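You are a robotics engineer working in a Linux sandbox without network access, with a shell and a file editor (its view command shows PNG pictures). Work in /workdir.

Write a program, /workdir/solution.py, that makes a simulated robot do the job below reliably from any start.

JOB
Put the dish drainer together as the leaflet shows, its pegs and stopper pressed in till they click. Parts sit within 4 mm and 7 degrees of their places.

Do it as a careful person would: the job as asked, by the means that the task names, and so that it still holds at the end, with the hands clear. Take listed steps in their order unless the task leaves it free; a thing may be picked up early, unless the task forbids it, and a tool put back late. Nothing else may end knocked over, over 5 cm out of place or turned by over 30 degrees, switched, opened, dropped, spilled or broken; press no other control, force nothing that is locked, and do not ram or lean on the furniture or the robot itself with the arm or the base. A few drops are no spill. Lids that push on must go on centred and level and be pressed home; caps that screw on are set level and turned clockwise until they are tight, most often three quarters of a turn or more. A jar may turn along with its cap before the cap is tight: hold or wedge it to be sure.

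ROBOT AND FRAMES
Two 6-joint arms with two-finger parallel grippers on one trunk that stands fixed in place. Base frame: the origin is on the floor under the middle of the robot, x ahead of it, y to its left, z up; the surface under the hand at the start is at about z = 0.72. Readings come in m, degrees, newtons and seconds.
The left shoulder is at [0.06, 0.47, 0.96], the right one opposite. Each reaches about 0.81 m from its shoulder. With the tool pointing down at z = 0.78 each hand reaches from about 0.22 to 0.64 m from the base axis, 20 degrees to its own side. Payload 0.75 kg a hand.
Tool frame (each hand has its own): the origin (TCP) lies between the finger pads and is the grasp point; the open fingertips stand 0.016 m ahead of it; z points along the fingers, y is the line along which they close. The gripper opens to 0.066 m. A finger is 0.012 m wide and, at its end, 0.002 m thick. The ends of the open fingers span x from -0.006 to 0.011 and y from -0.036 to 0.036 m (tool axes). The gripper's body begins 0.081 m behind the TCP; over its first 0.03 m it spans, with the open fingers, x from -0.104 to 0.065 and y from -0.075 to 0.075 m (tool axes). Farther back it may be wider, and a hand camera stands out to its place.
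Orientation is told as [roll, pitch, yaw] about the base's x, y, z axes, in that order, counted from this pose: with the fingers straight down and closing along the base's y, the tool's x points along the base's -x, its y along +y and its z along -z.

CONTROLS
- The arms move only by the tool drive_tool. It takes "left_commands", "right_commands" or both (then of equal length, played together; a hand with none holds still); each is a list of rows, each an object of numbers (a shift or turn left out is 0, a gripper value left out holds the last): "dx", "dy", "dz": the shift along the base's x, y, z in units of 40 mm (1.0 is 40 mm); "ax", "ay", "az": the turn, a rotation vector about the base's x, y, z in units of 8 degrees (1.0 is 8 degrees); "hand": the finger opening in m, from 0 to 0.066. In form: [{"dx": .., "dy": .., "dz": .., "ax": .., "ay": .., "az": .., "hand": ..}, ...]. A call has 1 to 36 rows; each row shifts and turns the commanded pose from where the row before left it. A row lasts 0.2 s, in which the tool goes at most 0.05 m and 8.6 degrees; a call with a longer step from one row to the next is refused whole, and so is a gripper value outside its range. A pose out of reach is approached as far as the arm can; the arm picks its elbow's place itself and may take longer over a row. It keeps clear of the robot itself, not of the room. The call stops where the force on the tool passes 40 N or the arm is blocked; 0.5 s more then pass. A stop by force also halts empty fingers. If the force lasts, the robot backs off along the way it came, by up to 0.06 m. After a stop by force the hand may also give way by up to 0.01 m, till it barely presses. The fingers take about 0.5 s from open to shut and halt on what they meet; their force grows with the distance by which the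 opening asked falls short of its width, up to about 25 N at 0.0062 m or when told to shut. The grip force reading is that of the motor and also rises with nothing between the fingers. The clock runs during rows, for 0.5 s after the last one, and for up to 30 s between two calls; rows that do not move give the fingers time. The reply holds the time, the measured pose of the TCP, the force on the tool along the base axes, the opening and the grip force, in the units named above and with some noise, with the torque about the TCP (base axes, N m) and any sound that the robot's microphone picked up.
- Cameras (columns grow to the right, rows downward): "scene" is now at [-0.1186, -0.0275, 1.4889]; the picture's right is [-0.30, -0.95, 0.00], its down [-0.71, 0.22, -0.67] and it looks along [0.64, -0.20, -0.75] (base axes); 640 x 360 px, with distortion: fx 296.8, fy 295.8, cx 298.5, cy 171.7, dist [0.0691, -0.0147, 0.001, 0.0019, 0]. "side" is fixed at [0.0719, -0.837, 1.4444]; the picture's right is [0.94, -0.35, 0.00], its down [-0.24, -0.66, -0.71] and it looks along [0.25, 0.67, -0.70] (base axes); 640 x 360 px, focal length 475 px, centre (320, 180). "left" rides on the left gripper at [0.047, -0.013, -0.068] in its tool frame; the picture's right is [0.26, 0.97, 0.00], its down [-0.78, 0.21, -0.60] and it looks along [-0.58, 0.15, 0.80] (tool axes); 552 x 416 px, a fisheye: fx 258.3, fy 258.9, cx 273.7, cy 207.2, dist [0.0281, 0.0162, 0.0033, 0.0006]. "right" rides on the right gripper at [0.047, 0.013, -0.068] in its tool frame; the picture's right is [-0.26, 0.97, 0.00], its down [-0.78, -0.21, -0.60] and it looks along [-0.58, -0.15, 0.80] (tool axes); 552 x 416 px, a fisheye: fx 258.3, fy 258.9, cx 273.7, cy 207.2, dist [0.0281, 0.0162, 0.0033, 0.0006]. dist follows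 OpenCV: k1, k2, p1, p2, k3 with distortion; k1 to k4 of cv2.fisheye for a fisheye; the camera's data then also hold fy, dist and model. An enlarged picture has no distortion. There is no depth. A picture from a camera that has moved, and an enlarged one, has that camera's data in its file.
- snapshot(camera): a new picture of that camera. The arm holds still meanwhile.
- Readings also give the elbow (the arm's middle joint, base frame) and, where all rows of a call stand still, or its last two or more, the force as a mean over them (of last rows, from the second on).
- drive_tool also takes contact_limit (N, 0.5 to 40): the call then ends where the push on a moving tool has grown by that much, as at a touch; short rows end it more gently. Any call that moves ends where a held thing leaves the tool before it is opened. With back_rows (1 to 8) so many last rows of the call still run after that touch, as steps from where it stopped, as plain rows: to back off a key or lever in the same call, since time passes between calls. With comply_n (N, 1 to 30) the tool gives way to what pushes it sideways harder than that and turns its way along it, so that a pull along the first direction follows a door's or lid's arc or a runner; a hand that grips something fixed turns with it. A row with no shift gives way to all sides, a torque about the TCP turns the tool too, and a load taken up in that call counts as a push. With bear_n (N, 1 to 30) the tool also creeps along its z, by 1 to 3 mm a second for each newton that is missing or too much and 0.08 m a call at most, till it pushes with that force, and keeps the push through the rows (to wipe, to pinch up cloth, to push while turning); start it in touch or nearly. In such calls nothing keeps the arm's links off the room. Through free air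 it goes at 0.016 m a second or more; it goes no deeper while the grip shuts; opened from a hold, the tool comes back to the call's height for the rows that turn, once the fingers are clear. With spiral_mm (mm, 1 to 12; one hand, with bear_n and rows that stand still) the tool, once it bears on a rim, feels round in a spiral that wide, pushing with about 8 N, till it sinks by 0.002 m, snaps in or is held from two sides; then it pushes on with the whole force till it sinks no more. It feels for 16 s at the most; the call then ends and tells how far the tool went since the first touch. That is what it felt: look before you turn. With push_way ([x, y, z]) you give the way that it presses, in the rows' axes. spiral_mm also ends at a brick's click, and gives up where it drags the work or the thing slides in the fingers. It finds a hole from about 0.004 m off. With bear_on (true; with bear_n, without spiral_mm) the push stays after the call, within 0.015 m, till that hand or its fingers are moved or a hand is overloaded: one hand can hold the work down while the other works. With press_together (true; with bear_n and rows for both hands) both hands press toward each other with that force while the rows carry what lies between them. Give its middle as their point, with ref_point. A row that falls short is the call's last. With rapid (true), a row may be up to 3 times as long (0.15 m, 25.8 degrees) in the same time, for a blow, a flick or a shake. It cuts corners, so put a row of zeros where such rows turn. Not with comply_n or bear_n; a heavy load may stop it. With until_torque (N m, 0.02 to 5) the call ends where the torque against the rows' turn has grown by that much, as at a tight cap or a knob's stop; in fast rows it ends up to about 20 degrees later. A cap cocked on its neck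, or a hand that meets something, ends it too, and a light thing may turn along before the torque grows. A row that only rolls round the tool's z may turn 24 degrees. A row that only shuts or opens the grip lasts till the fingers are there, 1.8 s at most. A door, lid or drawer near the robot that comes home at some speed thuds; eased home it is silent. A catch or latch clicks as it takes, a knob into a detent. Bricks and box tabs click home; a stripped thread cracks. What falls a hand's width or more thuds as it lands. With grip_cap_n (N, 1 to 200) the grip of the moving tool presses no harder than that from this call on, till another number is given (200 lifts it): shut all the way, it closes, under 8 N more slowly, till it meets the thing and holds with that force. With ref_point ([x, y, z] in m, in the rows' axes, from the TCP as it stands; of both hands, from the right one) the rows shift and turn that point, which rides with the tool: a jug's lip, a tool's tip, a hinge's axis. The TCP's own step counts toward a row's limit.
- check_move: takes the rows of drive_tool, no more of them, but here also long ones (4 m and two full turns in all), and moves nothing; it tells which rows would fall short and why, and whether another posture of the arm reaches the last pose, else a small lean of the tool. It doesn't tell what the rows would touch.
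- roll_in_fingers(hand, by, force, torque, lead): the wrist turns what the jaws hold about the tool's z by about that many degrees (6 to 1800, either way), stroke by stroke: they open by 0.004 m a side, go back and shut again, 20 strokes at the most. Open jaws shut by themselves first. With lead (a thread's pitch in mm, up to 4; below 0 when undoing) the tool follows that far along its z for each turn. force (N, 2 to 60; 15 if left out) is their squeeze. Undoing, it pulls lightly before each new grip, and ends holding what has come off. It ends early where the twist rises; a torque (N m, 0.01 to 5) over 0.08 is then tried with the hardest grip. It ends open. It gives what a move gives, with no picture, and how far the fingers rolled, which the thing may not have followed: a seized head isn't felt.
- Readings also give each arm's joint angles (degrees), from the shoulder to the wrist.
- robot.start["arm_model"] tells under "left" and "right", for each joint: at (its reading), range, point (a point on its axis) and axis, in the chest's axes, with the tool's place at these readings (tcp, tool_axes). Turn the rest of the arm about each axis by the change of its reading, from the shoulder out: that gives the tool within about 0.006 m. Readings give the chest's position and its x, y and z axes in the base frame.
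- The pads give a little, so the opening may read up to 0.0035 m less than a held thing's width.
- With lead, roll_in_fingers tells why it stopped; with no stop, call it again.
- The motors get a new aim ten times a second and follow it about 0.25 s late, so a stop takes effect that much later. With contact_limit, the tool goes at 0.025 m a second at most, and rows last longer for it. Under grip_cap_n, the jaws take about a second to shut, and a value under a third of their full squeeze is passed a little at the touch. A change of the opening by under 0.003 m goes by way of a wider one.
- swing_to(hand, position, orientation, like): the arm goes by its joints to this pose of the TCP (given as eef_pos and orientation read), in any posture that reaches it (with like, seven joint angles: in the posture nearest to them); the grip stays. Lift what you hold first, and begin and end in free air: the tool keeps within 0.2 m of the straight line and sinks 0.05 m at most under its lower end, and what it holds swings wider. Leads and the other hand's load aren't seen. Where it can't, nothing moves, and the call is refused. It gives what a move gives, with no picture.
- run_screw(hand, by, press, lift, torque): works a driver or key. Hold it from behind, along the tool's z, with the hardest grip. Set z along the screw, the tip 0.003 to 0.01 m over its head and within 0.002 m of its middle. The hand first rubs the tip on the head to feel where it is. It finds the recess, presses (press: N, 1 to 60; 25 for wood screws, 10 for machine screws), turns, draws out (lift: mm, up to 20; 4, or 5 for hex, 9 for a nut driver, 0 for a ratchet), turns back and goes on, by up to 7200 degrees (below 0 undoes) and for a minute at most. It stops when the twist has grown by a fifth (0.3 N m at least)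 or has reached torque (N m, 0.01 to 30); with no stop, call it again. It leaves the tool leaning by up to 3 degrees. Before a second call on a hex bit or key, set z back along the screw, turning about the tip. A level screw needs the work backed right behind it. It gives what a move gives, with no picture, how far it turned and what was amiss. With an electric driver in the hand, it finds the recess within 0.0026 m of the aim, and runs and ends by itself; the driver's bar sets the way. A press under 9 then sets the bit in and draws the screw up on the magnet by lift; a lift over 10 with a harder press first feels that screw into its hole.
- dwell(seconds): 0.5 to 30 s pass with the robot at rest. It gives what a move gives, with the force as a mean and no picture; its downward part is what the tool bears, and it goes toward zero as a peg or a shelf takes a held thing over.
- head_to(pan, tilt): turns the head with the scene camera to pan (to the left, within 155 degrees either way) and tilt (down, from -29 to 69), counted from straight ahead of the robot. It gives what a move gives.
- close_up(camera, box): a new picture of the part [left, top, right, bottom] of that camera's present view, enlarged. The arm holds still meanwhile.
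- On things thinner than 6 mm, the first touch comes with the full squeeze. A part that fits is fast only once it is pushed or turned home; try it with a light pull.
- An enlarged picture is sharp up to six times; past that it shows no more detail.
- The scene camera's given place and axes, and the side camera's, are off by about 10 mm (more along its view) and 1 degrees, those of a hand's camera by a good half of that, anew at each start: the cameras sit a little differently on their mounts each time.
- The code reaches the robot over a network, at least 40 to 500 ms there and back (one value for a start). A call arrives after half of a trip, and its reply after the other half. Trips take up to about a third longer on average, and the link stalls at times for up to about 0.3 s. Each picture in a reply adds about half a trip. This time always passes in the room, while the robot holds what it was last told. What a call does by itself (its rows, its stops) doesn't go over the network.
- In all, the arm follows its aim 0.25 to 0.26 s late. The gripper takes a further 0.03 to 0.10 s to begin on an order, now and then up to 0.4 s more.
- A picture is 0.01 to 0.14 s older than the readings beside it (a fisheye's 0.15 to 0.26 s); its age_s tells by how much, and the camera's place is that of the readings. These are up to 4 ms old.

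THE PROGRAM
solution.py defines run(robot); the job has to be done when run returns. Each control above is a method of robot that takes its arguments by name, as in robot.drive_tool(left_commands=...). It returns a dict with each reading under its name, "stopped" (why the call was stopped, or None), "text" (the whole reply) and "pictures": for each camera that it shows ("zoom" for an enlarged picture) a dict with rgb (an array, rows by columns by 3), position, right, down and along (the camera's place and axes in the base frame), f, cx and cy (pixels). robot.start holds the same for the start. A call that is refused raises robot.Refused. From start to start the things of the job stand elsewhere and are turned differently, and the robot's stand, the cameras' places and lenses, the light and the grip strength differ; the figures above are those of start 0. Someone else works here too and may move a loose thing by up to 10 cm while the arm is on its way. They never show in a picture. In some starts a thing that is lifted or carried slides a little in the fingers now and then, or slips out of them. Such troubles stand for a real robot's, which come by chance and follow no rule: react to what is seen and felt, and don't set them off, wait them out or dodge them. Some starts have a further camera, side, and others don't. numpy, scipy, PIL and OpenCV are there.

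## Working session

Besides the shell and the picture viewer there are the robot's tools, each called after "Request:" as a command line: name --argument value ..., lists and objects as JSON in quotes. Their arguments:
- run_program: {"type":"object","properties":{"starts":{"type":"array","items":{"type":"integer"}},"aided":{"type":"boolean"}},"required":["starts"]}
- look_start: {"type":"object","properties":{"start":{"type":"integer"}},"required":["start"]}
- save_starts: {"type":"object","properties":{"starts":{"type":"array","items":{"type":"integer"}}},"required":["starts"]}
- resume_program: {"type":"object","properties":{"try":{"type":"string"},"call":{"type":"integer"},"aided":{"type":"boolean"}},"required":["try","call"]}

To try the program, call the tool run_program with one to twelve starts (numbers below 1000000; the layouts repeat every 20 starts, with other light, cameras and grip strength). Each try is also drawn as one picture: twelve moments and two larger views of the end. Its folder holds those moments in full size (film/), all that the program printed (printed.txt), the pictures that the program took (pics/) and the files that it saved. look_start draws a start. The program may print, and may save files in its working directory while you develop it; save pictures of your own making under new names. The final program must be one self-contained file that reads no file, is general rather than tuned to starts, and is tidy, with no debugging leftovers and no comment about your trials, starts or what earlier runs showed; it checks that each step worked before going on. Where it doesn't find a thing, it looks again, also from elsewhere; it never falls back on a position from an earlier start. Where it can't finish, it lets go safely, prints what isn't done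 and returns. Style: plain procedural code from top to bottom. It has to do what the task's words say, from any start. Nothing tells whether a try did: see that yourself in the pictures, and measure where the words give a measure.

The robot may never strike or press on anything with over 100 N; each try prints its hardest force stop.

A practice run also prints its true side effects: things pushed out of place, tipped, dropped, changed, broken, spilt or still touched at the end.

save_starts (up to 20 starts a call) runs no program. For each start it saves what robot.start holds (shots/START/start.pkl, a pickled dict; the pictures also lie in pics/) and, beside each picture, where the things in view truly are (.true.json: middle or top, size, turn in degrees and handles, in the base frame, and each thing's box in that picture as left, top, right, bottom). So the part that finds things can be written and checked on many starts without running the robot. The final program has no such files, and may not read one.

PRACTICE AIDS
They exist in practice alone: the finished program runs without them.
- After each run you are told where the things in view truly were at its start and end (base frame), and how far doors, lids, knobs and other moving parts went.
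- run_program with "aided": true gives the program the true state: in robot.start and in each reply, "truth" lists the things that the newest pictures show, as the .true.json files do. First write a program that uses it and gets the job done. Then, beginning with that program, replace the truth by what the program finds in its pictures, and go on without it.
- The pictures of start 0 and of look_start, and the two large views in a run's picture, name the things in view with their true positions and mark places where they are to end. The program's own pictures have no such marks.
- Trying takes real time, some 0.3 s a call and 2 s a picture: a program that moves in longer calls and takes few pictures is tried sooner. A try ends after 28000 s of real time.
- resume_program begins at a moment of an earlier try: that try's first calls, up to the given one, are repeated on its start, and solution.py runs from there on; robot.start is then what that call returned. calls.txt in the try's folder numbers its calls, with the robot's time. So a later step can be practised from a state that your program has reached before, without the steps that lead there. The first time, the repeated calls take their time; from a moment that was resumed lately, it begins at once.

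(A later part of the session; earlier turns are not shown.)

```bash
cd /workdir && cat src/*.py > solution.py && (timeout 900 python dry.py 4 > o1.txt 2>&1 &) ; (timeout 900 python dry.py 17 > o2.txt 2>&1 &) ; cat src/a_geom.py src/b_shape.py src/c_models.py
```

```text
from contextlib import suppress
from itertools import islice, product

import numpy as np
import cv2
from scipy.linalg import eigh
from scipy.spatial import ConvexHull
from scipy.spatial.transform import Rotation

cv2.setNumThreads(1)
RNG = np.random.default_rng(1)
MM = 0.001
DEG = np.pi / 180
EX, EY, EZ = np.eye(3)


class Trouble(Exception):
    """A step did not go as planned."""


# ---------------------------------------------------------------- geometry

def unit(v):
    v = np.asarray(v, float)
    return v / (np.linalg.norm(v, axis=-1, keepdims=True) + 1e-12)


def rot(v):
    """Rotation matrix of a rotation vector."""
    return cv2.Rodrigues(np.array(v, float))[0]


def rotvec(R):
    """Rotation vector of a rotation matrix."""
    w = np.array([R[2, 1] - R[1, 2], R[0, 2] - R[2, 0], R[1, 0] - R[0, 1]]) / 2
    s, c = np.linalg.norm(w), (np.trace(R[:3, :3]) - 1) / 2
    if s < 1e-3 and c < 0:
        return cv2.Rodrigues(np.array(R[:3, :3]))[0].ravel()
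    return w * (np.arctan2(s, c) / s if s > 1e-12 else 1.0)


def pose(p=(0, 0, 0), R=None):
    T = np.eye(4)
    T[:3, 3] = p
    if R is not None:
        T[:3, :3] = R
    return T


def turned(v):
    return pose(R=rot(v))


def inv(T):
    return pose(-T[:3, :3].T @ T[:3, 3], T[:3, :3].T)


def apply(T, P):
    return np.asarray(P, float) @ T[:3, :3].T + T[:3, 3]


def nudged(T, x):
    """T shifted by x[:3] and turned about its own origin by x[3:6], both in the outer frame."""
    return pose(T[:3, 3] + x[:3], rot(x[3:6]) @ T[:3, :3])


def shifted(T, d):
    return pose(T[:3, 3] + d, T[:3, :3])


def raised(T, height):
    return pose(EZ * height) @ T


def backed(T, distance):
    """T moved back along its own z."""
    return T @ pose(-EZ * distance)


def difference(A, B):
    """The x for which nudged(B, x) is A."""
    return np.r_[A[:3, 3] - B[:3, 3], rotvec(A[:3, :3] @ B[:3, :3].T)]


def angle(a, b):
    return np.arccos(np.clip(unit(a) @ unit(b), -1, 1))


def turn_between(a, b):
    """The smallest rotation that takes direction a to direction b."""
    return rot(unit(np.cross(a, b)) * angle(a, b))


def spread(*groups):
    """A diagonal square root of a covariance, from groups of standard deviations."""
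    return np.diag(np.concatenate([np.atleast_1d(g) for g in groups]).astype(float))


# ---------------------------------------------------------------- shapes
# A shape is a set of convex solids and of edge samples. A sample is a row of: point, tangent,
# the normals of the two faces that meet there, a direction to the marked side, and its kind.
# The marked side is the brighter one (LIGHT), the more teal one (TEAL), the more yellow one
# (WOOD) or the less yellow one (GREY); a PLAIN edge may be any change of colour. A STEP is a
# LIGHT edge that shows only where the wall below it is in view. A SPOT is a small dark dot.
# A CREASE is a PLAIN edge that also counts where the shape itself lies behind it.

LIGHT, TEAL, WOOD, GREY, PLAIN, STEP, SPOT, CREASE = range(8)


def box(centre, size):
    corners = np.array([[x, y, z] for x in (-.5, .5) for y in (-.5, .5) for z in (-.5, .5)])
    return np.array(centre) + corners * size


def circle(r, z, centre=(0, 0), n=32):
    a = np.arange(n) * 2 * np.pi / n
    return np.c_[centre[0] + r * np.cos(a), centre[1] + r * np.sin(a), np.full(n, z)]


def lathe(profile, centre=(0, 0), n=32):
    return np.vstack([circle(r, z, centre, n) for r, z in profile])


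def rounded(sx, sy, r, z, centre=(0, 0), n=6):
    """A rectangle with round corners, anticlockwise."""
    points = []
    for k, (i, j) in enumerate(((1, 1), (-1, 1), (-1, -1), (1, -1))):
        for a in (np.linspace(0, 1, n) + k) * np.pi / 2 if r else [0]:
            points.append([centre[0] + i * (sx / 2 - r) + r * np.cos(a),
                           centre[1] + j * (sy / 2 - r) + r * np.sin(a), z])
    return np.array(points)


def samples_along(a, b, step, *rest):
    n = max(1, round(np.linalg.norm(b - a) / step))
    t = (np.arange(n)[:, None] + .5) / n
    return np.c_[a + t * (b - a), np.tile(np.hstack([unit(b - a), *rest]), (n, 1))]


def marks(loop, kind, inside, step=2 * MM, normal=EZ):
    """Samples round an anticlockwise loop on a face; inside tells where its marked side is."""
    rows = []
    for a, b in zip(loop, np.roll(loop, -1, 0)):
        side = np.cross(normal, unit(b - a)) * (1 if inside else -1)
        rows.append(samples_along(a, b, step, normal, normal, side, kind))
    return np.vstack(rows)


def outline(points, kind, step=2 * MM):
    """Samples on the edges of a convex solid, of which a view uses those on its silhouette."""
    hull = ConvexHull(points)
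    rows = []
    for i, neighbours in enumerate(hull.neighbors):
        for k, j in enumerate(neighbours):
            n1, n2 = hull.equations[i, :3], hull.equations[j, :3]
            if j > i and n1 @ n2 < .9999:
                a, b = points[np.delete(hull.simplices[i], k)]
                rows.append(samples_along(a, b, step, n1, n2, -unit(n1 + n2), kind))
    return np.vstack(rows)


def surface(solids, step):
    """Points about a step apart all over some convex solids."""
    points = list(solids)
    for solid in solids:
        for a, b, c in solid[ConvexHull(solid).simplices]:
            n = int(np.linalg.norm([a - b, b - c, c - a], axis=1).max() / step) + 1
            i, j = np.triu_indices(n + 1)
            points.append((np.outer(i, a) + np.outer(j - i, b) + np.outer(n - j, c)) / n)
    points = np.vstack(points)
    return points[np.unique(np.round(points / step).astype(int) @ [1, 1000, 1000000], return_index=True)[1]]


def shape(solids, edges=(), step=5 * MM, blur=.1 * MM, slack=.3 * MM):
    """Its edges may be off by blur, and it may hide what is within slack of it."""
    points = np.vstack(solids)
    middle = (points.min(0) + points.max(0)) / 2
    centres = np.array([(s.min(0) + s.max(0)) / 2 for s in solids])
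    return dict(points=points, middle=middle, radius=np.linalg.norm(points - middle, axis=1).max(),
                planes=[np.unique(ConvexHull(s).equations.round(6), axis=0) for s in solids], centres=centres,
                radii=np.array([np.linalg.norm(s - c, axis=1).max() for s, c in zip(solids, centres)]),
                cloud=surface(solids, step), edges=np.vstack([np.zeros((0, 16)), *edges]), blur=blur, slack=slack)


def blocked(body, eye, points, reach, grow):
    """Which rays from eye to points meet the grown body before reach (1 is at the point).

    Roughly known solids right next to the eye are the camera's own housing, and don't count."""
    rays = points - eye
    along = unit(rays)
    offsets = body['centres'] - eye
    off_axis = (offsets ** 2).sum(1) - (along @ offsets.T) ** 2
    near = off_axis < (body['radii'] + abs(grow)) ** 2
    hit = np.zeros(len(points), bool)
    reach = np.broadcast_to(reach, len(points))
    for k in np.flatnonzero(near.any(0)):
        index = np.flatnonzero(near[:, k] & ~hit)
        planes = body['planes'][k]
        outside = planes[:, :3] @ eye + planes[:, 3]
        if outside.max() < 15 * MM and grow > 2 * MM:
            continue
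        rate = rays[index] @ planes[:, :3].T
        t = (grow - outside) / np.where(abs(rate) < 1e-12, 1e-12, rate)
        enter = np.where(rate <= -1e-12, t, 0).max(1)
        leave = np.where(rate > -1e-12, t, 1e9).min(1)
        hit[index] = (enter < leave) & (enter < reach[index]) & (leave > 0)
    return hit


def clearance(body, points, far=.03):
    """About how far each point is outside the body, up to far."""
    gap = np.full(len(points), far)
    distance = (points ** 2).sum(1)[:, None] - 2 * points @ body['centres'].T + (body['centres'] ** 2).sum(1)
    near = distance < (body['radii'] + far) ** 2
    for k in np.flatnonzero(near.any(0)):
        planes, index = body['planes'][k], near[:, k]
        gap[index] = np.minimum(gap[index], (points[index] @ planes[:, :3].T + planes[:, 3]).max(1))
    return gap


def tube(path, radius, kind, n=16, step=2 * MM):
    """The solids and the edge samples of a wire along a path in the x-z plane."""
    tangents = unit(np.gradient(np.vstack([[0, 0, 0], np.cumsum(unit(np.diff(path, axis=0)), 0)]), axis=0))
    a = np.arange(n)[:, None] * 2 * np.pi / n
    rings, before, after = ([np.cos(a + d) * EY + np.sin(a + d) * np.cross(EY, t) for t in tangents]
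                            for d in (0, -np.pi / n, np.pi / n))
    solids, rows = [], []
    for i in range(len(path) - 1):
        start, end = path[i] + radius * rings[i], path[i + 1] + radius * rings[i + 1]
        solids.append(np.vstack([start, end]))
        for k in range(n):
            n1, n2 = (unit(v[i][k] + v[i + 1][k]) for v in (before, after))
            rows.append(samples_along(start[k], end[k], step, n1, n2, -unit(n1 + n2), kind))
    return solids, rows


# ---------------------------------------------------------------- the kit and the hands
# The world frame lies where the tray first stands: x away from the robot, y to its left, z = 0 on the work board.
# A part's origin is the middle of its lower end. Sizes are in mm where they are scaled by MM.

FLOOR, TABLE = 5 * MM, -10 * MM
CHANNELS = np.array([[-78, 40], [22, 40]]) * MM
RECESS, DRAIN = np.array([35.9, -116]) * MM, np.array([-70.1, -116]) * MM
SOCKETS = np.array([[77.9, -40], [77.9, 40], [77.9, 120]]) * MM
PITCH = 34 * MM
HOLES = (np.arange(6) - 2.5) * PITCH


def walls(centre, length, width, thick, top):
    """The four walls round a pocket, and the edges of their top."""
    solids = [box((centre[0] + s * (length + thick) / 2, centre[1], top / 2), (thick, width + 2 * thick, top))
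              for s in (1, -1)]
    solids += [box((centre[0], centre[1] + s * (width + thick) / 2, top / 2), (length + 2 * thick, thick, top))
               for s in (1, -1)]
    return solids, [marks(rounded(length, width, 0, top, centre), STEP, False),
                    marks(rounded(length + 2 * thick, width + 2 * thick, 0, top, centre), STEP, True)]


def collar(centre, outer, inner, top):
    return ([lathe([(outer, 0), (outer, top)], centre, 16)],
            [marks(circle(outer, top, centre), STEP, True), marks(circle(inner, top, centre, 24), LIGHT, False)])


def tray_shape():
    pieces = [walls(c, *np.array([25.15, 221.15, 3.5, 13.5]) * MM) for c in CHANNELS]
    pieces += [walls(RECESS, *np.array([101.2, 57.2, 3.65, 18.9]) * MM)]
    pieces += [collar(DRAIN, *np.array([15.1, 10.35, 13]) * MM)]
    pieces += [collar(c, *np.array([10.5, 6.2, 25]) * MM) for c in SOCKETS]
    rim = walls((0, 0), *np.array([212, 312, 4, 12]) * MM)[0]
    return shape(rim + [s for solids, _ in pieces for s in solids], [e for _, edges in pieces for e in edges])


def stopper_shape(*kinds):
    solids = [lathe(p) * MM for p in ([(8.7, 0), (10.1, 1.5), (10.1, 7)], [(15.25, 7), (15.25, 9.2)],
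                                      [(7.1, 9.2), (7.6, 27), (5.4, 28.7)])]
    return shape(solids, [outline(s, kind, MM) for s in solids for kind in kinds])


def rail_shape(kind=LIGHT):
    solid = box((0, 0, 12), (24, 220, 24)) * MM
    holes = [marks(circle(2.95 * MM, 24 * MM, (0, y), 16), kind, False) for y in HOLES]
    return shape([solid], holes + [outline(solid, WOOD)] * (kind != SPOT))


def hoop_shape(kind=PLAIN):
    a = np.linspace(0, np.pi / 2, 6)
    half = np.vstack([[50, 0, 0], np.c_[26 + 24 * np.cos(a), 0 * a, 71 + 24 * np.sin(a)]]) * MM
    return shape(*tube(np.vstack([half, half[::-1] * [-1, 1, 1]]), 2.5 * MM, kind))


def peg_shape():
    shaft = lathe([(5.8, 0), (5.8, 104.6)]) * MM
    cap = lathe([(6.95, 104.6), (6.95, 119), (5.6, 122.5), (3.2, 123.6)]) * MM
    return shape([shaft, cap], [outline(shaft, WOOD), outline(cap, TEAL)], blur=.15 * MM)


def cup_shape():
    rings = (95.8, 51.8, 5.3, 0), (99.2, 55.2, 7, 1.7), (100, 56, 7, 94.5), (99, 55, 6.5, 95)
    hull = np.vstack([rounded(*ring) for ring in rings]) * MM
    mouth = marks(rounded(94, 50, 4, 95) * MM, LIGHT, False)
    sides = walls((0, 0), *np.array([94, 50, 3, 95]) * MM)[0]
    return dict(shape([hull], [outline(hull, TEAL), mouth], blur=.2 * MM), cloud=shape(sides)['cloud'])


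def divider_shape(kind=PLAIN):
    side = np.vstack([rounded(49, 224, 12, 0)[:12, :2], [[-24.5, 0], [24.5, 0]]])
    solid = np.vstack([np.c_[np.full(len(side), s), side] for s in (1.35, -1.35)]) * MM
    return shape([solid], [outline(solid, kind)])


def finger_shape(side):
    """In the tool frame of a shut hand."""
    tip = [[-3.4, 0, 16], [6.9, 0, 16], [-3.4, 2, 16], [6.4, 2, 16]]
    middle = [[-23.5, 5.57, -40], [17, 5.57, -40], [-16, 26, -40], [18, 26, -40]]
    back = [[x, y, -81] for x in (-30, 24) for y in (5.57, 34)]
    solids = [np.array(s) * [1, side, 1] * MM for s in (tip + middle, middle + back)]
    edges = outline(solids[0], LIGHT, MM)
    edges[:, 12:15] *= -1
    return shape(solids, [edges[edges[:, 2] > -35 * MM]], 8 * MM, slack=1.2 * MM)


def palm_shape(side):
    solids = [box((0, 0, -96), (74, 150, 30)), box((49, 13 * side, -88), (44, 46, 44)),
              box((-62, 0, -138), (86, 50, 64)), box((0, 0, -165), (76, 84, 110))]
    return shape([s * MM for s in solids], step=20 * MM, slack=4 * MM)


SHAPES = dict(tray=tray_shape(), stopper=stopper_shape(TEAL), rail=rail_shape(), hoop=hoop_shape(), peg=peg_shape(),
              cup=cup_shape(), divider=divider_shape())
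SOUGHT = dict({kind: [body] for kind, body in SHAPES.items()}, hoop=[hoop_shape(GREY), SHAPES['hoop']],
              divider=[divider_shape(GREY), SHAPES['divider']], rail=[rail_shape(SPOT), SHAPES['rail']])
DETAILED = dict(stopper=stopper_shape(TEAL, CREASE))
HOLDERS = dict(hoop=shape([box((x, 0, 10), (22, 62, 20)) * MM for x in (50, -50)]),
               peg=shape([lathe([(13.5, 0), (13.5, 20)], n=12) * MM]),
               divider=shape([box((0, 0, 10), (22, 62, 20)) * MM]))
BOARD = shape([box((-40, 0, -5), (330, 780, 10)) * MM], step=.1)
LEAFLET = shape([box((4, 0, 155), (8, 426, 310)) * MM],
                [marks(rounded(303, 420, 0, 0)[:, ::-1] * MM + EZ * 154 * MM, GREY, True, 5 * MM, -EX)], 9 * MM, MM)
GROUND = shape([box((80, 0, -60), (720, 1500, 100)) * MM, BOARD['points']], step=.5)
TRAY_FLOOR = shape([box((0, 0, 0), (.22, .32, 2 * FLOOR))], step=.5)
FINGERS = {side: finger_shape(side) for side in (1, -1)}
PALMS = dict(left=palm_shape(-1), right=palm_shape(1))
PLATFORM = shape([box((145, 0, 825), (56, 1200, 24)) * MM], step=12 * MM, slack=4 * MM)
FOREARM = shape([box((0, 0, 150), (66, 70, 340)) * MM], step=30 * MM, slack=8 * MM)
```

```bash
cd /workdir && cat src/d_vision.py src/e_arm.py
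```

```text
# ---------------------------------------------------------------- fitting shapes to pictures

def camera_pose(pic):
    u, _, v = np.linalg.svd(np.array([pic['right'], pic['down'], pic['along']], float).T)
    return pose(pic['position'], u @ v)


def project(pic, P):
    """Pixels of points given in the camera's frame."""
    x, y, z = P[..., 0], P[..., 1], P[..., 2]
    if pic.get('model') == 'fisheye':
        k = pic['dist']
        r = np.hypot(x, y) + 1e-12
        t = np.arctan2(r, z)
        s = t * (1 + t ** 2 * (k[0] + t ** 2 * (k[1] + t ** 2 * (k[2] + t ** 2 * k[3])))) / r
        a, b = x * s, y * s
    else:
        z = np.maximum(z, 1e-3)
        a, b = x / z, y / z
        if pic.get('dist') is not None:
            k1, k2, p1, p2, k3 = pic['dist']
            r = np.minimum(a * a + b * b, 3.0)
            s = 1 + r * (k1 + r * (k2 + r * k3))
            a, b = (a * s + 2 * p1 * a * b + p2 * (r + 2 * a * a),
                    b * s + p1 * (r + 2 * b * b) + 2 * p2 * a * b)
    return np.stack([pic['f'] * a + pic['cx'] - .5, pic.get('fy', pic['f']) * b + pic['cy'] - .5], -1)


def in_picture(pic, uv, margin=4):
    height, width = pic['rgb'].shape[:2]
    inside = ((uv > margin) & (uv < np.array([width, height]) - 1 - margin)).all(-1)
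    if pic.get('model') == 'fisheye':
        inside &= np.linalg.norm(uv - [pic['cx'], pic['cy']], axis=-1) < 1.08 * pic['f']
    return inside


def hues(rgb):
    """Brightness, and how teal and how yellow, along the last axis."""
    r, g, b = rgb[..., 0], rgb[..., 1], rgb[..., 2]
    total = r + g + b + 25
    return total, (g + b - 2 * r) / total, (r + g - 2 * b) / total


def smoothed(pic):
    if 'smooth' not in pic:
        pic['smooth'] = cv2.GaussianBlur(np.asarray(pic['rgb'], np.float32), (0, 0), .7)
    return pic['smooth']


def thinned(rows, most):
    return rows[np.linspace(0, len(rows) - 1, min(len(rows), most)).astype(int)]


def is_mark(rows):
    return (rows[:, 6:9] == rows[:, 9:12]).all(1)


def visible_samples(pic, camera, things, k, most):
    """The edge samples of things[k] that this picture should show."""
    body, T = things[k]
    rows = body['edges']
    eye = apply(inv(T), camera[:3, 3])
    view = unit(eye - rows[:, :3])
    a, b = (rows[:, 6:9] * view).sum(1), (rows[:, 9:12] * view).sum(1)
    keep = np.where(is_mark(rows), a > .15, a * b < 0) & (abs((rows[:, 3:6] * view).sum(1)) < .997)
    rows = rows[keep & ((rows[:, 15] != STEP) | ((rows[:, 12:15] * view).sum(1) < .25))]
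    rows[rows[:, 15] == STEP, 15] = LIGHT
    rows = thinned(rows[in_picture(pic, project(pic, apply(inv(camera) @ T, rows[:, :3])))], 2 * most)
    rows = rows[~blocked(body, eye, rows[:, :3], np.where(is_mark(rows) | (rows[:, 15] == CREASE), .999, 1e3), -.25 * MM)]
    rows[rows[:, 15] == CREASE, 15] = PLAIN
    sight = apply(T, body['middle']) - camera[:3, 3]
    for j, (other, U) in enumerate(things):
        offset = apply(U, other['middle']) - camera[:3, 3]
        nearest = sight * np.clip(offset @ sight / (sight @ sight), 0, 1)
        if j != k and len(rows) and np.linalg.norm(offset - nearest) < other['radius'] + body['radius']:
            to_other = inv(U) @ T
            rows = rows[~blocked(other, apply(to_other, eye), apply(to_other, rows[:, :3]), .995, other['slack'])]
    return thinned(rows, most)


def view_motions(scene, n, wanted):
    """For each camera and wanted thing: the derivatives of the thing's pose in the camera's frame."""
    def views(x):
        cameras, things = scene(x)
        return {(i, k): inv(camera) @ things[k][1] for i, camera in enumerate(cameras) for k in wanted}

    now, moved = views(np.zeros(n)), [views(1e-3 * e) for e in np.eye(n)]
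    return {key: np.array([(m[key] - now[key])[:3] for m in moved]) / 1e-3 for key in now}


def edge_terms(pics, cameras, things, motions, most):
    """For each picture and wanted thing: pixels, normals and the pixels' derivatives."""
    terms = []
    for (i, k), motion in motions.items():
        pic, view = pics[i], inv(cameras[i]) @ things[k][1]
        rows = visible_samples(pic, cameras[i], things, k, most)
        if len(rows) < 3:
            continue
        points = apply(view, rows[:, :3])
        uv = project(pic, points)
        moved = project(pic, points + 1e-3 * (rows[:, :3] @ motion[:, :, :3].transpose(0, 2, 1) + motion[:, None, :, 3]))
        tangent, side = (project(pic, apply(view, rows[:, :3] + 1e-4 * rows[:, c:c + 3])) - uv for c in (3, 12))
        normal = unit(tangent)[:, ::-1] * [1, -1]
        normal *= np.where((normal * side).sum(1) < 0, -1, 1)[:, None]
        terms.append(dict(pic=pic, view=i, thing=k, rows=rows, uv=uv, normal=normal, kind=rows[:, 15].astype(int),
                          noise=np.hypot(.35, things[k][0]['blur'] * pic['f'] / np.linalg.norm(points, axis=1)),
                          J=(moved - uv) / 1e-3, slope=((moved - uv) * normal).sum(2).T / 1e-3))
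    return terms


def edge_offsets(term, radius):
    """For each sample, the way to the best edge along its normal, and that edge's strength."""
    uv, normal, kind = term['uv'], term['normal'], term['kind'][:, None]
    half = int(np.ceil(radius.max())) + 3
    d = np.arange(-half, half + 1)
    line = uv[:, None] + d[:, None] * normal[:, None]
    profile = 0
    for along in (-1.5, 0, 1.5):
        at = (line + along * (normal[:, ::-1] * [1, -1])[:, None]).astype(np.float32)
        profile = profile + cv2.remap(smoothed(term['pic']), at, None, cv2.INTER_LINEAR,
                                      borderMode=cv2.BORDER_REPLICATE) / 3
    total, teal, yellow = hues(profile)
    change = (profile[:, 3:-1] - profile[:, 1:-3]) / 2
    size = np.linalg.norm(change, axis=2) * 3 ** .5
    size = np.where(kind == LIGHT, np.maximum(change.sum(2), 0), size)
    teal, yellow = teal[:, 4:] - teal[:, :-4], yellow[:, 4:] - yellow[:, :-4]
    gate = np.select([kind == TEAL, kind == WOOD], [teal / .25, np.maximum(yellow / .06, .5)], 1)
    contrast = size / total[:, 2:-2]
    strength = (contrast / (contrast + .02) * np.clip(gate, 0, 1))[:, 1:-1]
    before, here, after = size[:, :-2], size[:, 1:-1], size[:, 2:]
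    offset = d[3:-3] + np.clip((before - after) / (2 * (before - 2 * here + after) - 1e-9), -.5, .5)
    merit = strength * np.exp(-(offset / radius[:, None]) ** 2) * ((here > before) & (here >= after))
    merit *= abs(offset) <= radius[:, None]
    best = np.arange(len(uv)), merit.argmax(1)
    return offset[best], np.where(merit[best] > 0, strength[best], 0)


def dark_dots(pic, shrink):
    """From 0 to a half: how much darker than all that lies round it a dot of a rail hole's size is."""
    brightness = hues(smoothed(pic))[0]
    radius = int(pic['f'] * 7 * MM / (1.0 if pic['camera'] == 'scene' else .35)) + 1
    ring = cv2.circle(np.zeros((2 * radius + 1,) * 2, np.uint8), (radius, radius), radius, 1)
    dots = np.clip(cv2.erode(brightness, ring) / brightness - 1.25, 0, .5)
    return cv2.dilate(dots, np.ones((shrink, shrink)))


def edge_maps(pic, kind, shrink):
    """Edge strength of one kind for twelve directions of the normal, in a smaller picture."""
    key = 'maps', kind, shrink
    if key not in pic:
        fine = max(1, shrink // 2)
        total, teal, yellow = hues(cv2.resize(smoothed(pic), None, fx=1 / fine, fy=1 / fine, interpolation=cv2.INTER_AREA))
        height, width = (np.array(total.shape) + 1) // 2
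        cell = np.add.outer(np.arange(total.shape[0]) // 2 * width, np.arange(total.shape[1]) // 2)
        maps = np.zeros((12, height, width), np.float32)
        layers = {LIGHT: [np.log(total)], TEAL: [teal * .4], WOOD: [yellow], GREY: [-yellow], PLAIN: [np.log(total), yellow]}
        if kind == SPOT:
            maps[:] = cv2.resize(dark_dots(pic, shrink), (int(width), int(height)), interpolation=cv2.INTER_AREA)
        for layer in layers.get(kind, []):
            size, heading = cv2.cartToPolar(cv2.Sobel(layer, -1, 1, 0) / 8, cv2.Sobel(layer, -1, 0, 1) / 8)
            edge = size > .003
            index = (heading[edge] * 6 / np.pi + .5).astype(int) % 12 * (height * width) + cell[edge]
            strength = (size[edge] - .003) / (size[edge] + .02) / 4
            np.maximum(maps, np.bincount(index, strength, maps.size).reshape(maps.shape), out=maps)
        if kind == PLAIN:
            maps = maps + np.roll(maps, 6, 0)
        maps = np.array([cv2.GaussianBlur(maps[k] + .4 * (maps[k - 1] + maps[k - 11]), (0, 0), .7) for k in range(12)])
        pic[key] = (np.sqrt(np.minimum(maps, 1)) * 255).astype(np.uint8)
    return pic[key]


def map_scores(term, steps, shrink):
    """The summed edge strength at a term's samples after each of these steps of the unknowns."""
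    direction = np.round(np.arctan2(term['normal'][:, 1], term['normal'][:, 0]) * 6 / np.pi).astype(int) % 12
    steps, score = np.c_[steps, np.ones(len(steps))].astype(np.float32), 0
    for kind in np.unique(term['kind']):
        maps, chosen = edge_maps(term['pic'], kind, shrink), term['kind'] == kind
        start = (term['uv'][chosen] + .5) / shrink - .5 + np.outer(direction[chosen], [0, maps.shape[1]])
        at = steps @ np.r_[term['J'][:, chosen] / shrink, [start]].reshape(steps.shape[1], -1).astype(np.float32)
        strength = cv2.remap(maps.reshape(-1, maps.shape[2]), at.reshape(len(steps), -1, 2), None, cv2.INTER_LINEAR)
        score = score + strength.sum(1) / 255
    return score


def rough_search(terms, x):
    """A random search round x, from coarse to fine, for the best overall match of edges."""
    slope = np.concatenate([t['slope'] for t in terms])
    strengths, axes = np.linalg.eigh(slope.T @ slope / len(slope))
    pixels = np.sqrt(np.maximum(strengths, 1e-9))
    shrink = int(2 ** np.clip(np.round(np.log2(pixels.max() / 3)), 1, 4))
    crowd = RNG.normal(size=(1500, len(x))) * 1.1 * (pixels > .4 * shrink) @ axes.T
    crowd[0] = 0
    while True:
        for narrow in (1.0, .6, .4):
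            score = sum(map_scores(t, crowd, shrink) for t in terms) / len(slope)
            best = crowd[np.argsort(.002 * ((x + crowd) ** 2).sum(1) - score)[:30]]
            step = np.minimum(narrow * shrink * .7 / pixels, .5 * narrow)
            crowd = np.r_[best, np.repeat(best, 10, 0) + RNG.normal(size=(300, len(x))) * step @ axes.T]
        if shrink <= 2:
            return x + best[0]
        shrink //= 2


def fit(pics, scene, root, wanted, rough=True, start=None):
    """Fits the unknowns of scene(x) -> (camera poses, things) to the pictures.

    root is the square root of their covariance beforehand. Gives x, its new root, and for each
    wanted thing how many of its samples lie on an edge and how many were looked at."""
    z = np.zeros(root.shape[1]) if start is None else np.linalg.lstsq(root, start, rcond=None)[0]
    motions = view_motions(lambda step: scene(root @ (z + step)), len(z), wanted)
    terms = edge_terms(pics, *scene(root @ z), motions, 130) if rough else []
    if terms:
        z = rough_search(terms, z)
    information = np.eye(len(z))
    for radius in (6, 4, 2.5, 2):
        terms = edge_terms(pics, *scene(root @ z), motions, 350)
        if not terms:
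            break
        for t in terms:
            t['offset'], t['strength'] = edge_offsets(t, radius * t['noise'] / .45)
        A, offset, strength, noise = (np.concatenate([t[k] for t in terms]) for k in ('slope', 'offset', 'strength', 'noise'))
        step = np.zeros(len(z))
        for width in (2.0, 1.4, 1.0, .7):
            miss = (offset - A @ step) / noise
            weight = .15 * strength ** 2 / noise ** 2 / (1 + (miss / (width * radius)) ** 2) ** 2
            information = A.T @ (A * weight[:, None]) + np.eye(len(z))
            step = np.linalg.solve(information, A.T @ (weight * offset) - z)
        z = z + step
        for t in terms:
            t['miss'] = t['offset'] - t['slope'] @ step
            t['good'] = (abs(t['miss']) < 2.2 * t['noise']) & (t['strength'] > .25)
    good, seen = (np.array([sum(count(t['good']) for t in terms if t['thing'] == k) for k in wanted])
                  for count in (np.count_nonzero, len))
    return dict(x=root @ z, z=z, root=root @ np.linalg.cholesky(np.linalg.inv(information)), odd=np.linalg.norm(z),
                good=good, seen=seen, share=good / np.maximum(seen, 1), terms=terms)


def weakest_way(terms):
    """That step of the unknowns, about a pixel long, which moves the least share of fitting samples; and this share."""
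    slope, good, noise = (np.concatenate([t[key] for t in terms]) for key in ('slope', 'good', 'noise'))
    weighted, floor = slope / noise[:, None], 30 * np.eye(slope.shape[1])
    shares, ways = eigh(weighted[good].T @ weighted[good] + floor, weighted.T @ weighted + floor)
    return ways[:, 0] / (np.percentile(abs(slope @ ways[:, 0]), 95) + 1e-9), shares[0]


def worth(result):
    return result['good'].sum() - 4 * result['odd']


def slid_along(pics, scene, root, wanted, result):
    """Long edges also fit a body that has slid along them, so this tries the other places where the rest may fit."""
    for _ in range(3 if result['terms'] else 0):
        way, share = weakest_way(result['terms'])
        if share > .35:
            break
        steps = np.outer(np.arange(-90, 91), way)
        score = sum(map_scores(t, steps, 2) for t in result['terms']) - 2 * np.linalg.norm(result['z'] + steps, axis=1)
        peaks = np.flatnonzero((score > np.roll(score, 1)) & (score >= np.roll(score, -1)))
        best = max((fit(pics, scene, root, wanted, False, root @ (result['z'] + steps[k]))
                    for k in peaks[np.argsort(-score[peaks])[:3]]), key=worth, default=result)
        if worth(best) < worth(result) + 15:
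            break
        result = best
    return result


def mosaic(tiles):
    """One wide picture from enlarged pictures of the same camera."""
    f = tiles[0]['f']
    low = np.min([[-t['cx'] * f / t['f'], -t['cy'] * f / t['f']] for t in tiles], 0)
    high = np.max([(np.array(t['rgb'].shape[1::-1]) - [t['cx'], t['cy']]) * f / t['f'] for t in tiles], 0)
    size = tuple(int(v) for v in high - low)
    total, weights = np.zeros((*size[::-1], 3), np.float32), np.zeros((*size[::-1], 1), np.float32)
    for t in tiles:
        s = f / t['f']
        M = np.c_[s * np.eye(2), -low - .5 - s * (np.array([t['cx'], t['cy']]) - .5)]
        rows, columns = (np.minimum(np.arange(n), np.arange(n)[::-1]) for n in t['rgb'].shape[:2])
        weight = cv2.warpAffine(np.minimum.outer(rows, columns).astype(np.float32), M, size)[..., None]
        total += weight * cv2.warpAffine(np.ascontiguousarray(t['rgb']), M, size, flags=cv2.INTER_CUBIC,
                                         borderMode=cv2.BORDER_REPLICATE)
        weights += weight
    return dict(tiles[0], rgb=(total / (weights + 1e-6)).astype(np.uint8), cx=-low[0], cy=-low[1])


# ---------------------------------------------------------------- the arms

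HANDS = 'left', 'right'
OTHER = dict(left='right', right='left')
SIDE = dict(left=1, right=-1)
UPPER_ARM, KINK, FOREARM_LENGTH, HAND_LENGTH = np.hypot(.0595, .3), np.arctan2(.0595, .3), .3, .1998
LOWEST = np.array([-120, -70, 25, -140, 12, -168]) * DEG
HIGHEST = np.array([120, 68.5, 162, 140, 118, 168]) * DEG
STIFFNESS = np.array([43, 265, 227, 10, 37, 10.])
DOWN = np.diag([-1., 1, -1])
WIDE = 66 * MM
ROW_UNITS, ROW_GRAIN = np.repeat([40 * MM, 8 * DEG], 3), np.repeat([.1 * MM, .01 * DEG], 3)

STATE = {}
ARMS = {hand: {} for hand in HANDS}


def about(axis, a):
    """Rotation matrices about the x (0), y (1) or z (2) axis."""
    R = np.zeros((*np.shape(a), 3, 3))
    i, j = (axis + 1) % 3, (axis + 2) % 3
    R[..., axis, axis] = 1
    R[..., i, i] = R[..., j, j] = np.cos(a)
    R[..., j, i] = np.sin(a)
    R[..., i, j] = -np.sin(a)
    return R


def shoulder(hand):
    return np.array([.06, .47 * SIDE[hand], .96])


def chain(hand, q):
    """In the robot's frame: the tool's pose, the forearm's pose, and a point and the axis of each joint."""
    waist = about(2, q[0])
    upper = waist @ about(1, q[1])
    fore = upper @ about(1, q[2]) @ about(2, q[3])
    tool = fore @ about(1, q[4]) @ about(2, q[5])
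    root = shoulder(hand)
    elbow = root + upper @ [.0595, 0, .3]
    wrist = elbow + fore[:, 2] * FOREARM_LENGTH
    return (pose(wrist + tool[:, 2] * HAND_LENGTH, tool), pose(elbow, fore),
            np.array([root, root, elbow, wrist, wrist, wrist]),
            np.array([EZ, waist[:, 1], waist[:, 1], fore[:, 2], fore[:, 1], tool[:, 2]]))


def jacobian(hand, q):
    T, _, points, axes = chain(hand, q)
    return np.vstack([np.cross(axes, T[:3, 3] - points).T, axes.T])


def solve_joints(hand, T):
    """Joint angles for poses in the robot's frame; out of reach, the elbow comes out straight."""
    w = T[..., :3, 3] - T[..., :3, 2] * HAND_LENGTH - shoulder(hand)
    c = ((w ** 2).sum(-1) - UPPER_ARM ** 2 - FOREARM_LENGTH ** 2) / (2 * UPPER_ARM * FOREARM_LENGTH)
    bend = np.arccos(np.clip(c, -1, 1))
    waist = np.arctan2(w[..., 1], w[..., 0])
    upper = (np.arctan2(np.hypot(w[..., 0], w[..., 1]), w[..., 2])
             - np.arctan2(FOREARM_LENGTH * np.sin(bend), UPPER_ARM + FOREARM_LENGTH * np.cos(bend)))
    M = about(1, -upper - bend) @ about(2, -waist) @ T[..., :3, :3]
    return np.stack([waist, upper - KINK, bend + KINK, np.arctan2(M[..., 1, 2], M[..., 0, 2]),
                     np.arccos(np.clip(M[..., 2, 2], -1, 1)), np.arctan2(M[..., 2, 1], -M[..., 2, 0])], -1)


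def loads(hand, q):
    """The torque of the arm's own weight at each joint."""
    T, _, points, axes = chain(hand, q)
    masses = (points[2], 1.0, 2), (points[3], 1.0, 3), (T[:3, 3], .3, 6)
    torque = np.zeros(6)
    for point, mass, n in masses:
        lever = point - points[:n]
        torque[:n] += 9.81 * mass * (axes[:n, 1] * lever[:, 0] - axes[:n, 0] * lever[:, 1])
    return torque


def lead(hand, q, way):
    """How far each joint's aim must lie from q, for it to rest there (way 0) or to move up to it (1, -1)."""
    load = loads(hand, q)
    friction = np.array([.13, .53, .31, .14, .21, .18]) + np.array([0, .075, 0, .28, 0, 0]) * abs(load)
    return (friction * way - np.array([0, .173, .098, .75, .47, 0]) * load) * DEG


def read_pose(reply, hand):
    roll, pitch, yaw = np.radians(reply[hand + '_orientation'])
    return pose(reply[hand + '_eef_pos'], about(2, yaw) @ about(1, pitch) @ about(0, roll) @ DOWN)


def take_readings(reply):
    """Notes each arm's joint angles, made finer by the reading of its pose, its opening, and any click."""
    for hand in HANDS:
        q = np.radians(np.delete(reply[hand + '_joint angles'], 2))
        q[[0, 3, 5]] *= -SIDE[hand]
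        weight = np.r_[[1 / (.1 * MM)] * 3, [1 / (.1 * DEG)] * 3]
        A = np.vstack([jacobian(hand, q) * weight[:, None], np.eye(6) / (.05 * DEG)])
        miss = difference(read_pose(reply, hand), chain(hand, q)[0])
        q += np.linalg.lstsq(A, np.r_[miss * weight, np.zeros(6)], rcond=None)[0]
        ARMS[hand].update(q=q, opening=reply[hand + '_gripper_width'])
    STATE['snapped'] = STATE.get('snapped') or 'snap' in str(reply.get('heard'))
    return reply


def swing(hand, q):
    """Goes through free air by the robot's own means, after which the commanded pose is known."""
    aim = chain(hand, q + lead(hand, q, 0))[0]
    R = aim[:3, :3] @ DOWN
    angles = np.degrees([np.arctan2(R[2, 1], R[2, 2]), -np.arcsin(R[2, 0]), np.arctan2(R[1, 0], R[0, 0])])
    like = np.degrees(np.insert(q * np.where([1, 0, 0, 1, 0, 1], -SIDE[hand], 1), 2, 0))
    take_readings(STATE['robot'].swing_to(hand=hand, position=aim[:3, 3].tolist(), orientation=angles.tolist(),
                                          like=like.tolist()))
    ARMS[hand]['aim'] = aim


def send(hand, aims, opening=None):
    """Commands these joint angles, a row each. The fingers narrow at the start, or widen at the end.

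    The rows are rounded as the robot would round them, so that the commanded pose stays known."""
    arm, rows, poses = ARMS[hand], [], [ARMS[hand]['aim']]
    for q in aims:
        aim = chain(hand, q)[0]
        step = difference(aim, poses[-1])
        for to_go in range(int(max(np.linalg.norm(step[:3]) / .048, np.linalg.norm(step[3:]) / (8.3 * DEG))) + 1, 0, -1):
            step = np.round(difference(aim, poses[-1]) / to_go / ROW_GRAIN) * ROW_GRAIN
            rows.append(dict(zip(('dx', 'dy', 'dz', 'ax', 'ay', 'az'), (step / ROW_UNITS).tolist())))
            poses.append(nudged(poses[-1], step))
    if opening is not None:
        rows[0 if opening < arm['opening'] else max(0, len(rows) - 5)]['hand'] = float(opening)
    for i in range(0, len(rows), 36):
        reply = take_readings(STATE['robot'].drive_tool(**{hand + '_commands': rows[i:i + 36]}))
        arm['aim'] = poses[min(i + 36, len(rows))]
        if reply['stopped']:
            arm['aim'] = chain(hand, arm['q'] + lead(hand, arm['q'], 0))[0]
            raise Trouble(f"the {hand} arm was stopped: {reply['stopped']}")


def follow(hand, path, opening=None, trims=0):
    """Drives the joints along a path, making up for sag and friction, and leaves them at ease."""
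    steps = np.diff(np.vstack([ARMS[hand]['q'], path]), axis=0)
    ways = np.sign(steps) * (abs(steps).sum(0) > .05 * DEG)
    aims = list(path + trims + [lead(hand, q, way) for q, way in zip(path, ways)])
    send(hand, aims + aims[-1:] * 3 + [path[-1] + lead(hand, path[-1], 0)], opening)


def relax(hand):
    """Takes the strain out of an arm, where it stands."""
    send(hand, [ARMS[hand]['q'] + lead(hand, ARMS[hand]['q'], 0)] * 2)


def joint_line(hand, a, b, pace=1.0):
    """Rows of joint angles from a to b that start and end gently."""
    tools = [chain(hand, a + (b - a) * t)[0] for t in np.linspace(0, 1, 7)]
    steps = np.array([difference(u, v) for u, v in zip(tools, tools[1:])])
    rows = max(np.linalg.norm(steps[:, :3], axis=1).max() * 6 / .03,
               np.linalg.norm(steps[:, 3:], axis=1).max() * 6 / (6.5 * DEG), abs(b - a).max() / (7 * DEG))
    speed = np.ones(int(rows / pace) + 3)
    speed[[0, -1]], speed[[1, -2]] = .25, .65
    return a + (b - a) * (np.cumsum(speed) / speed.sum())[:, None]
```

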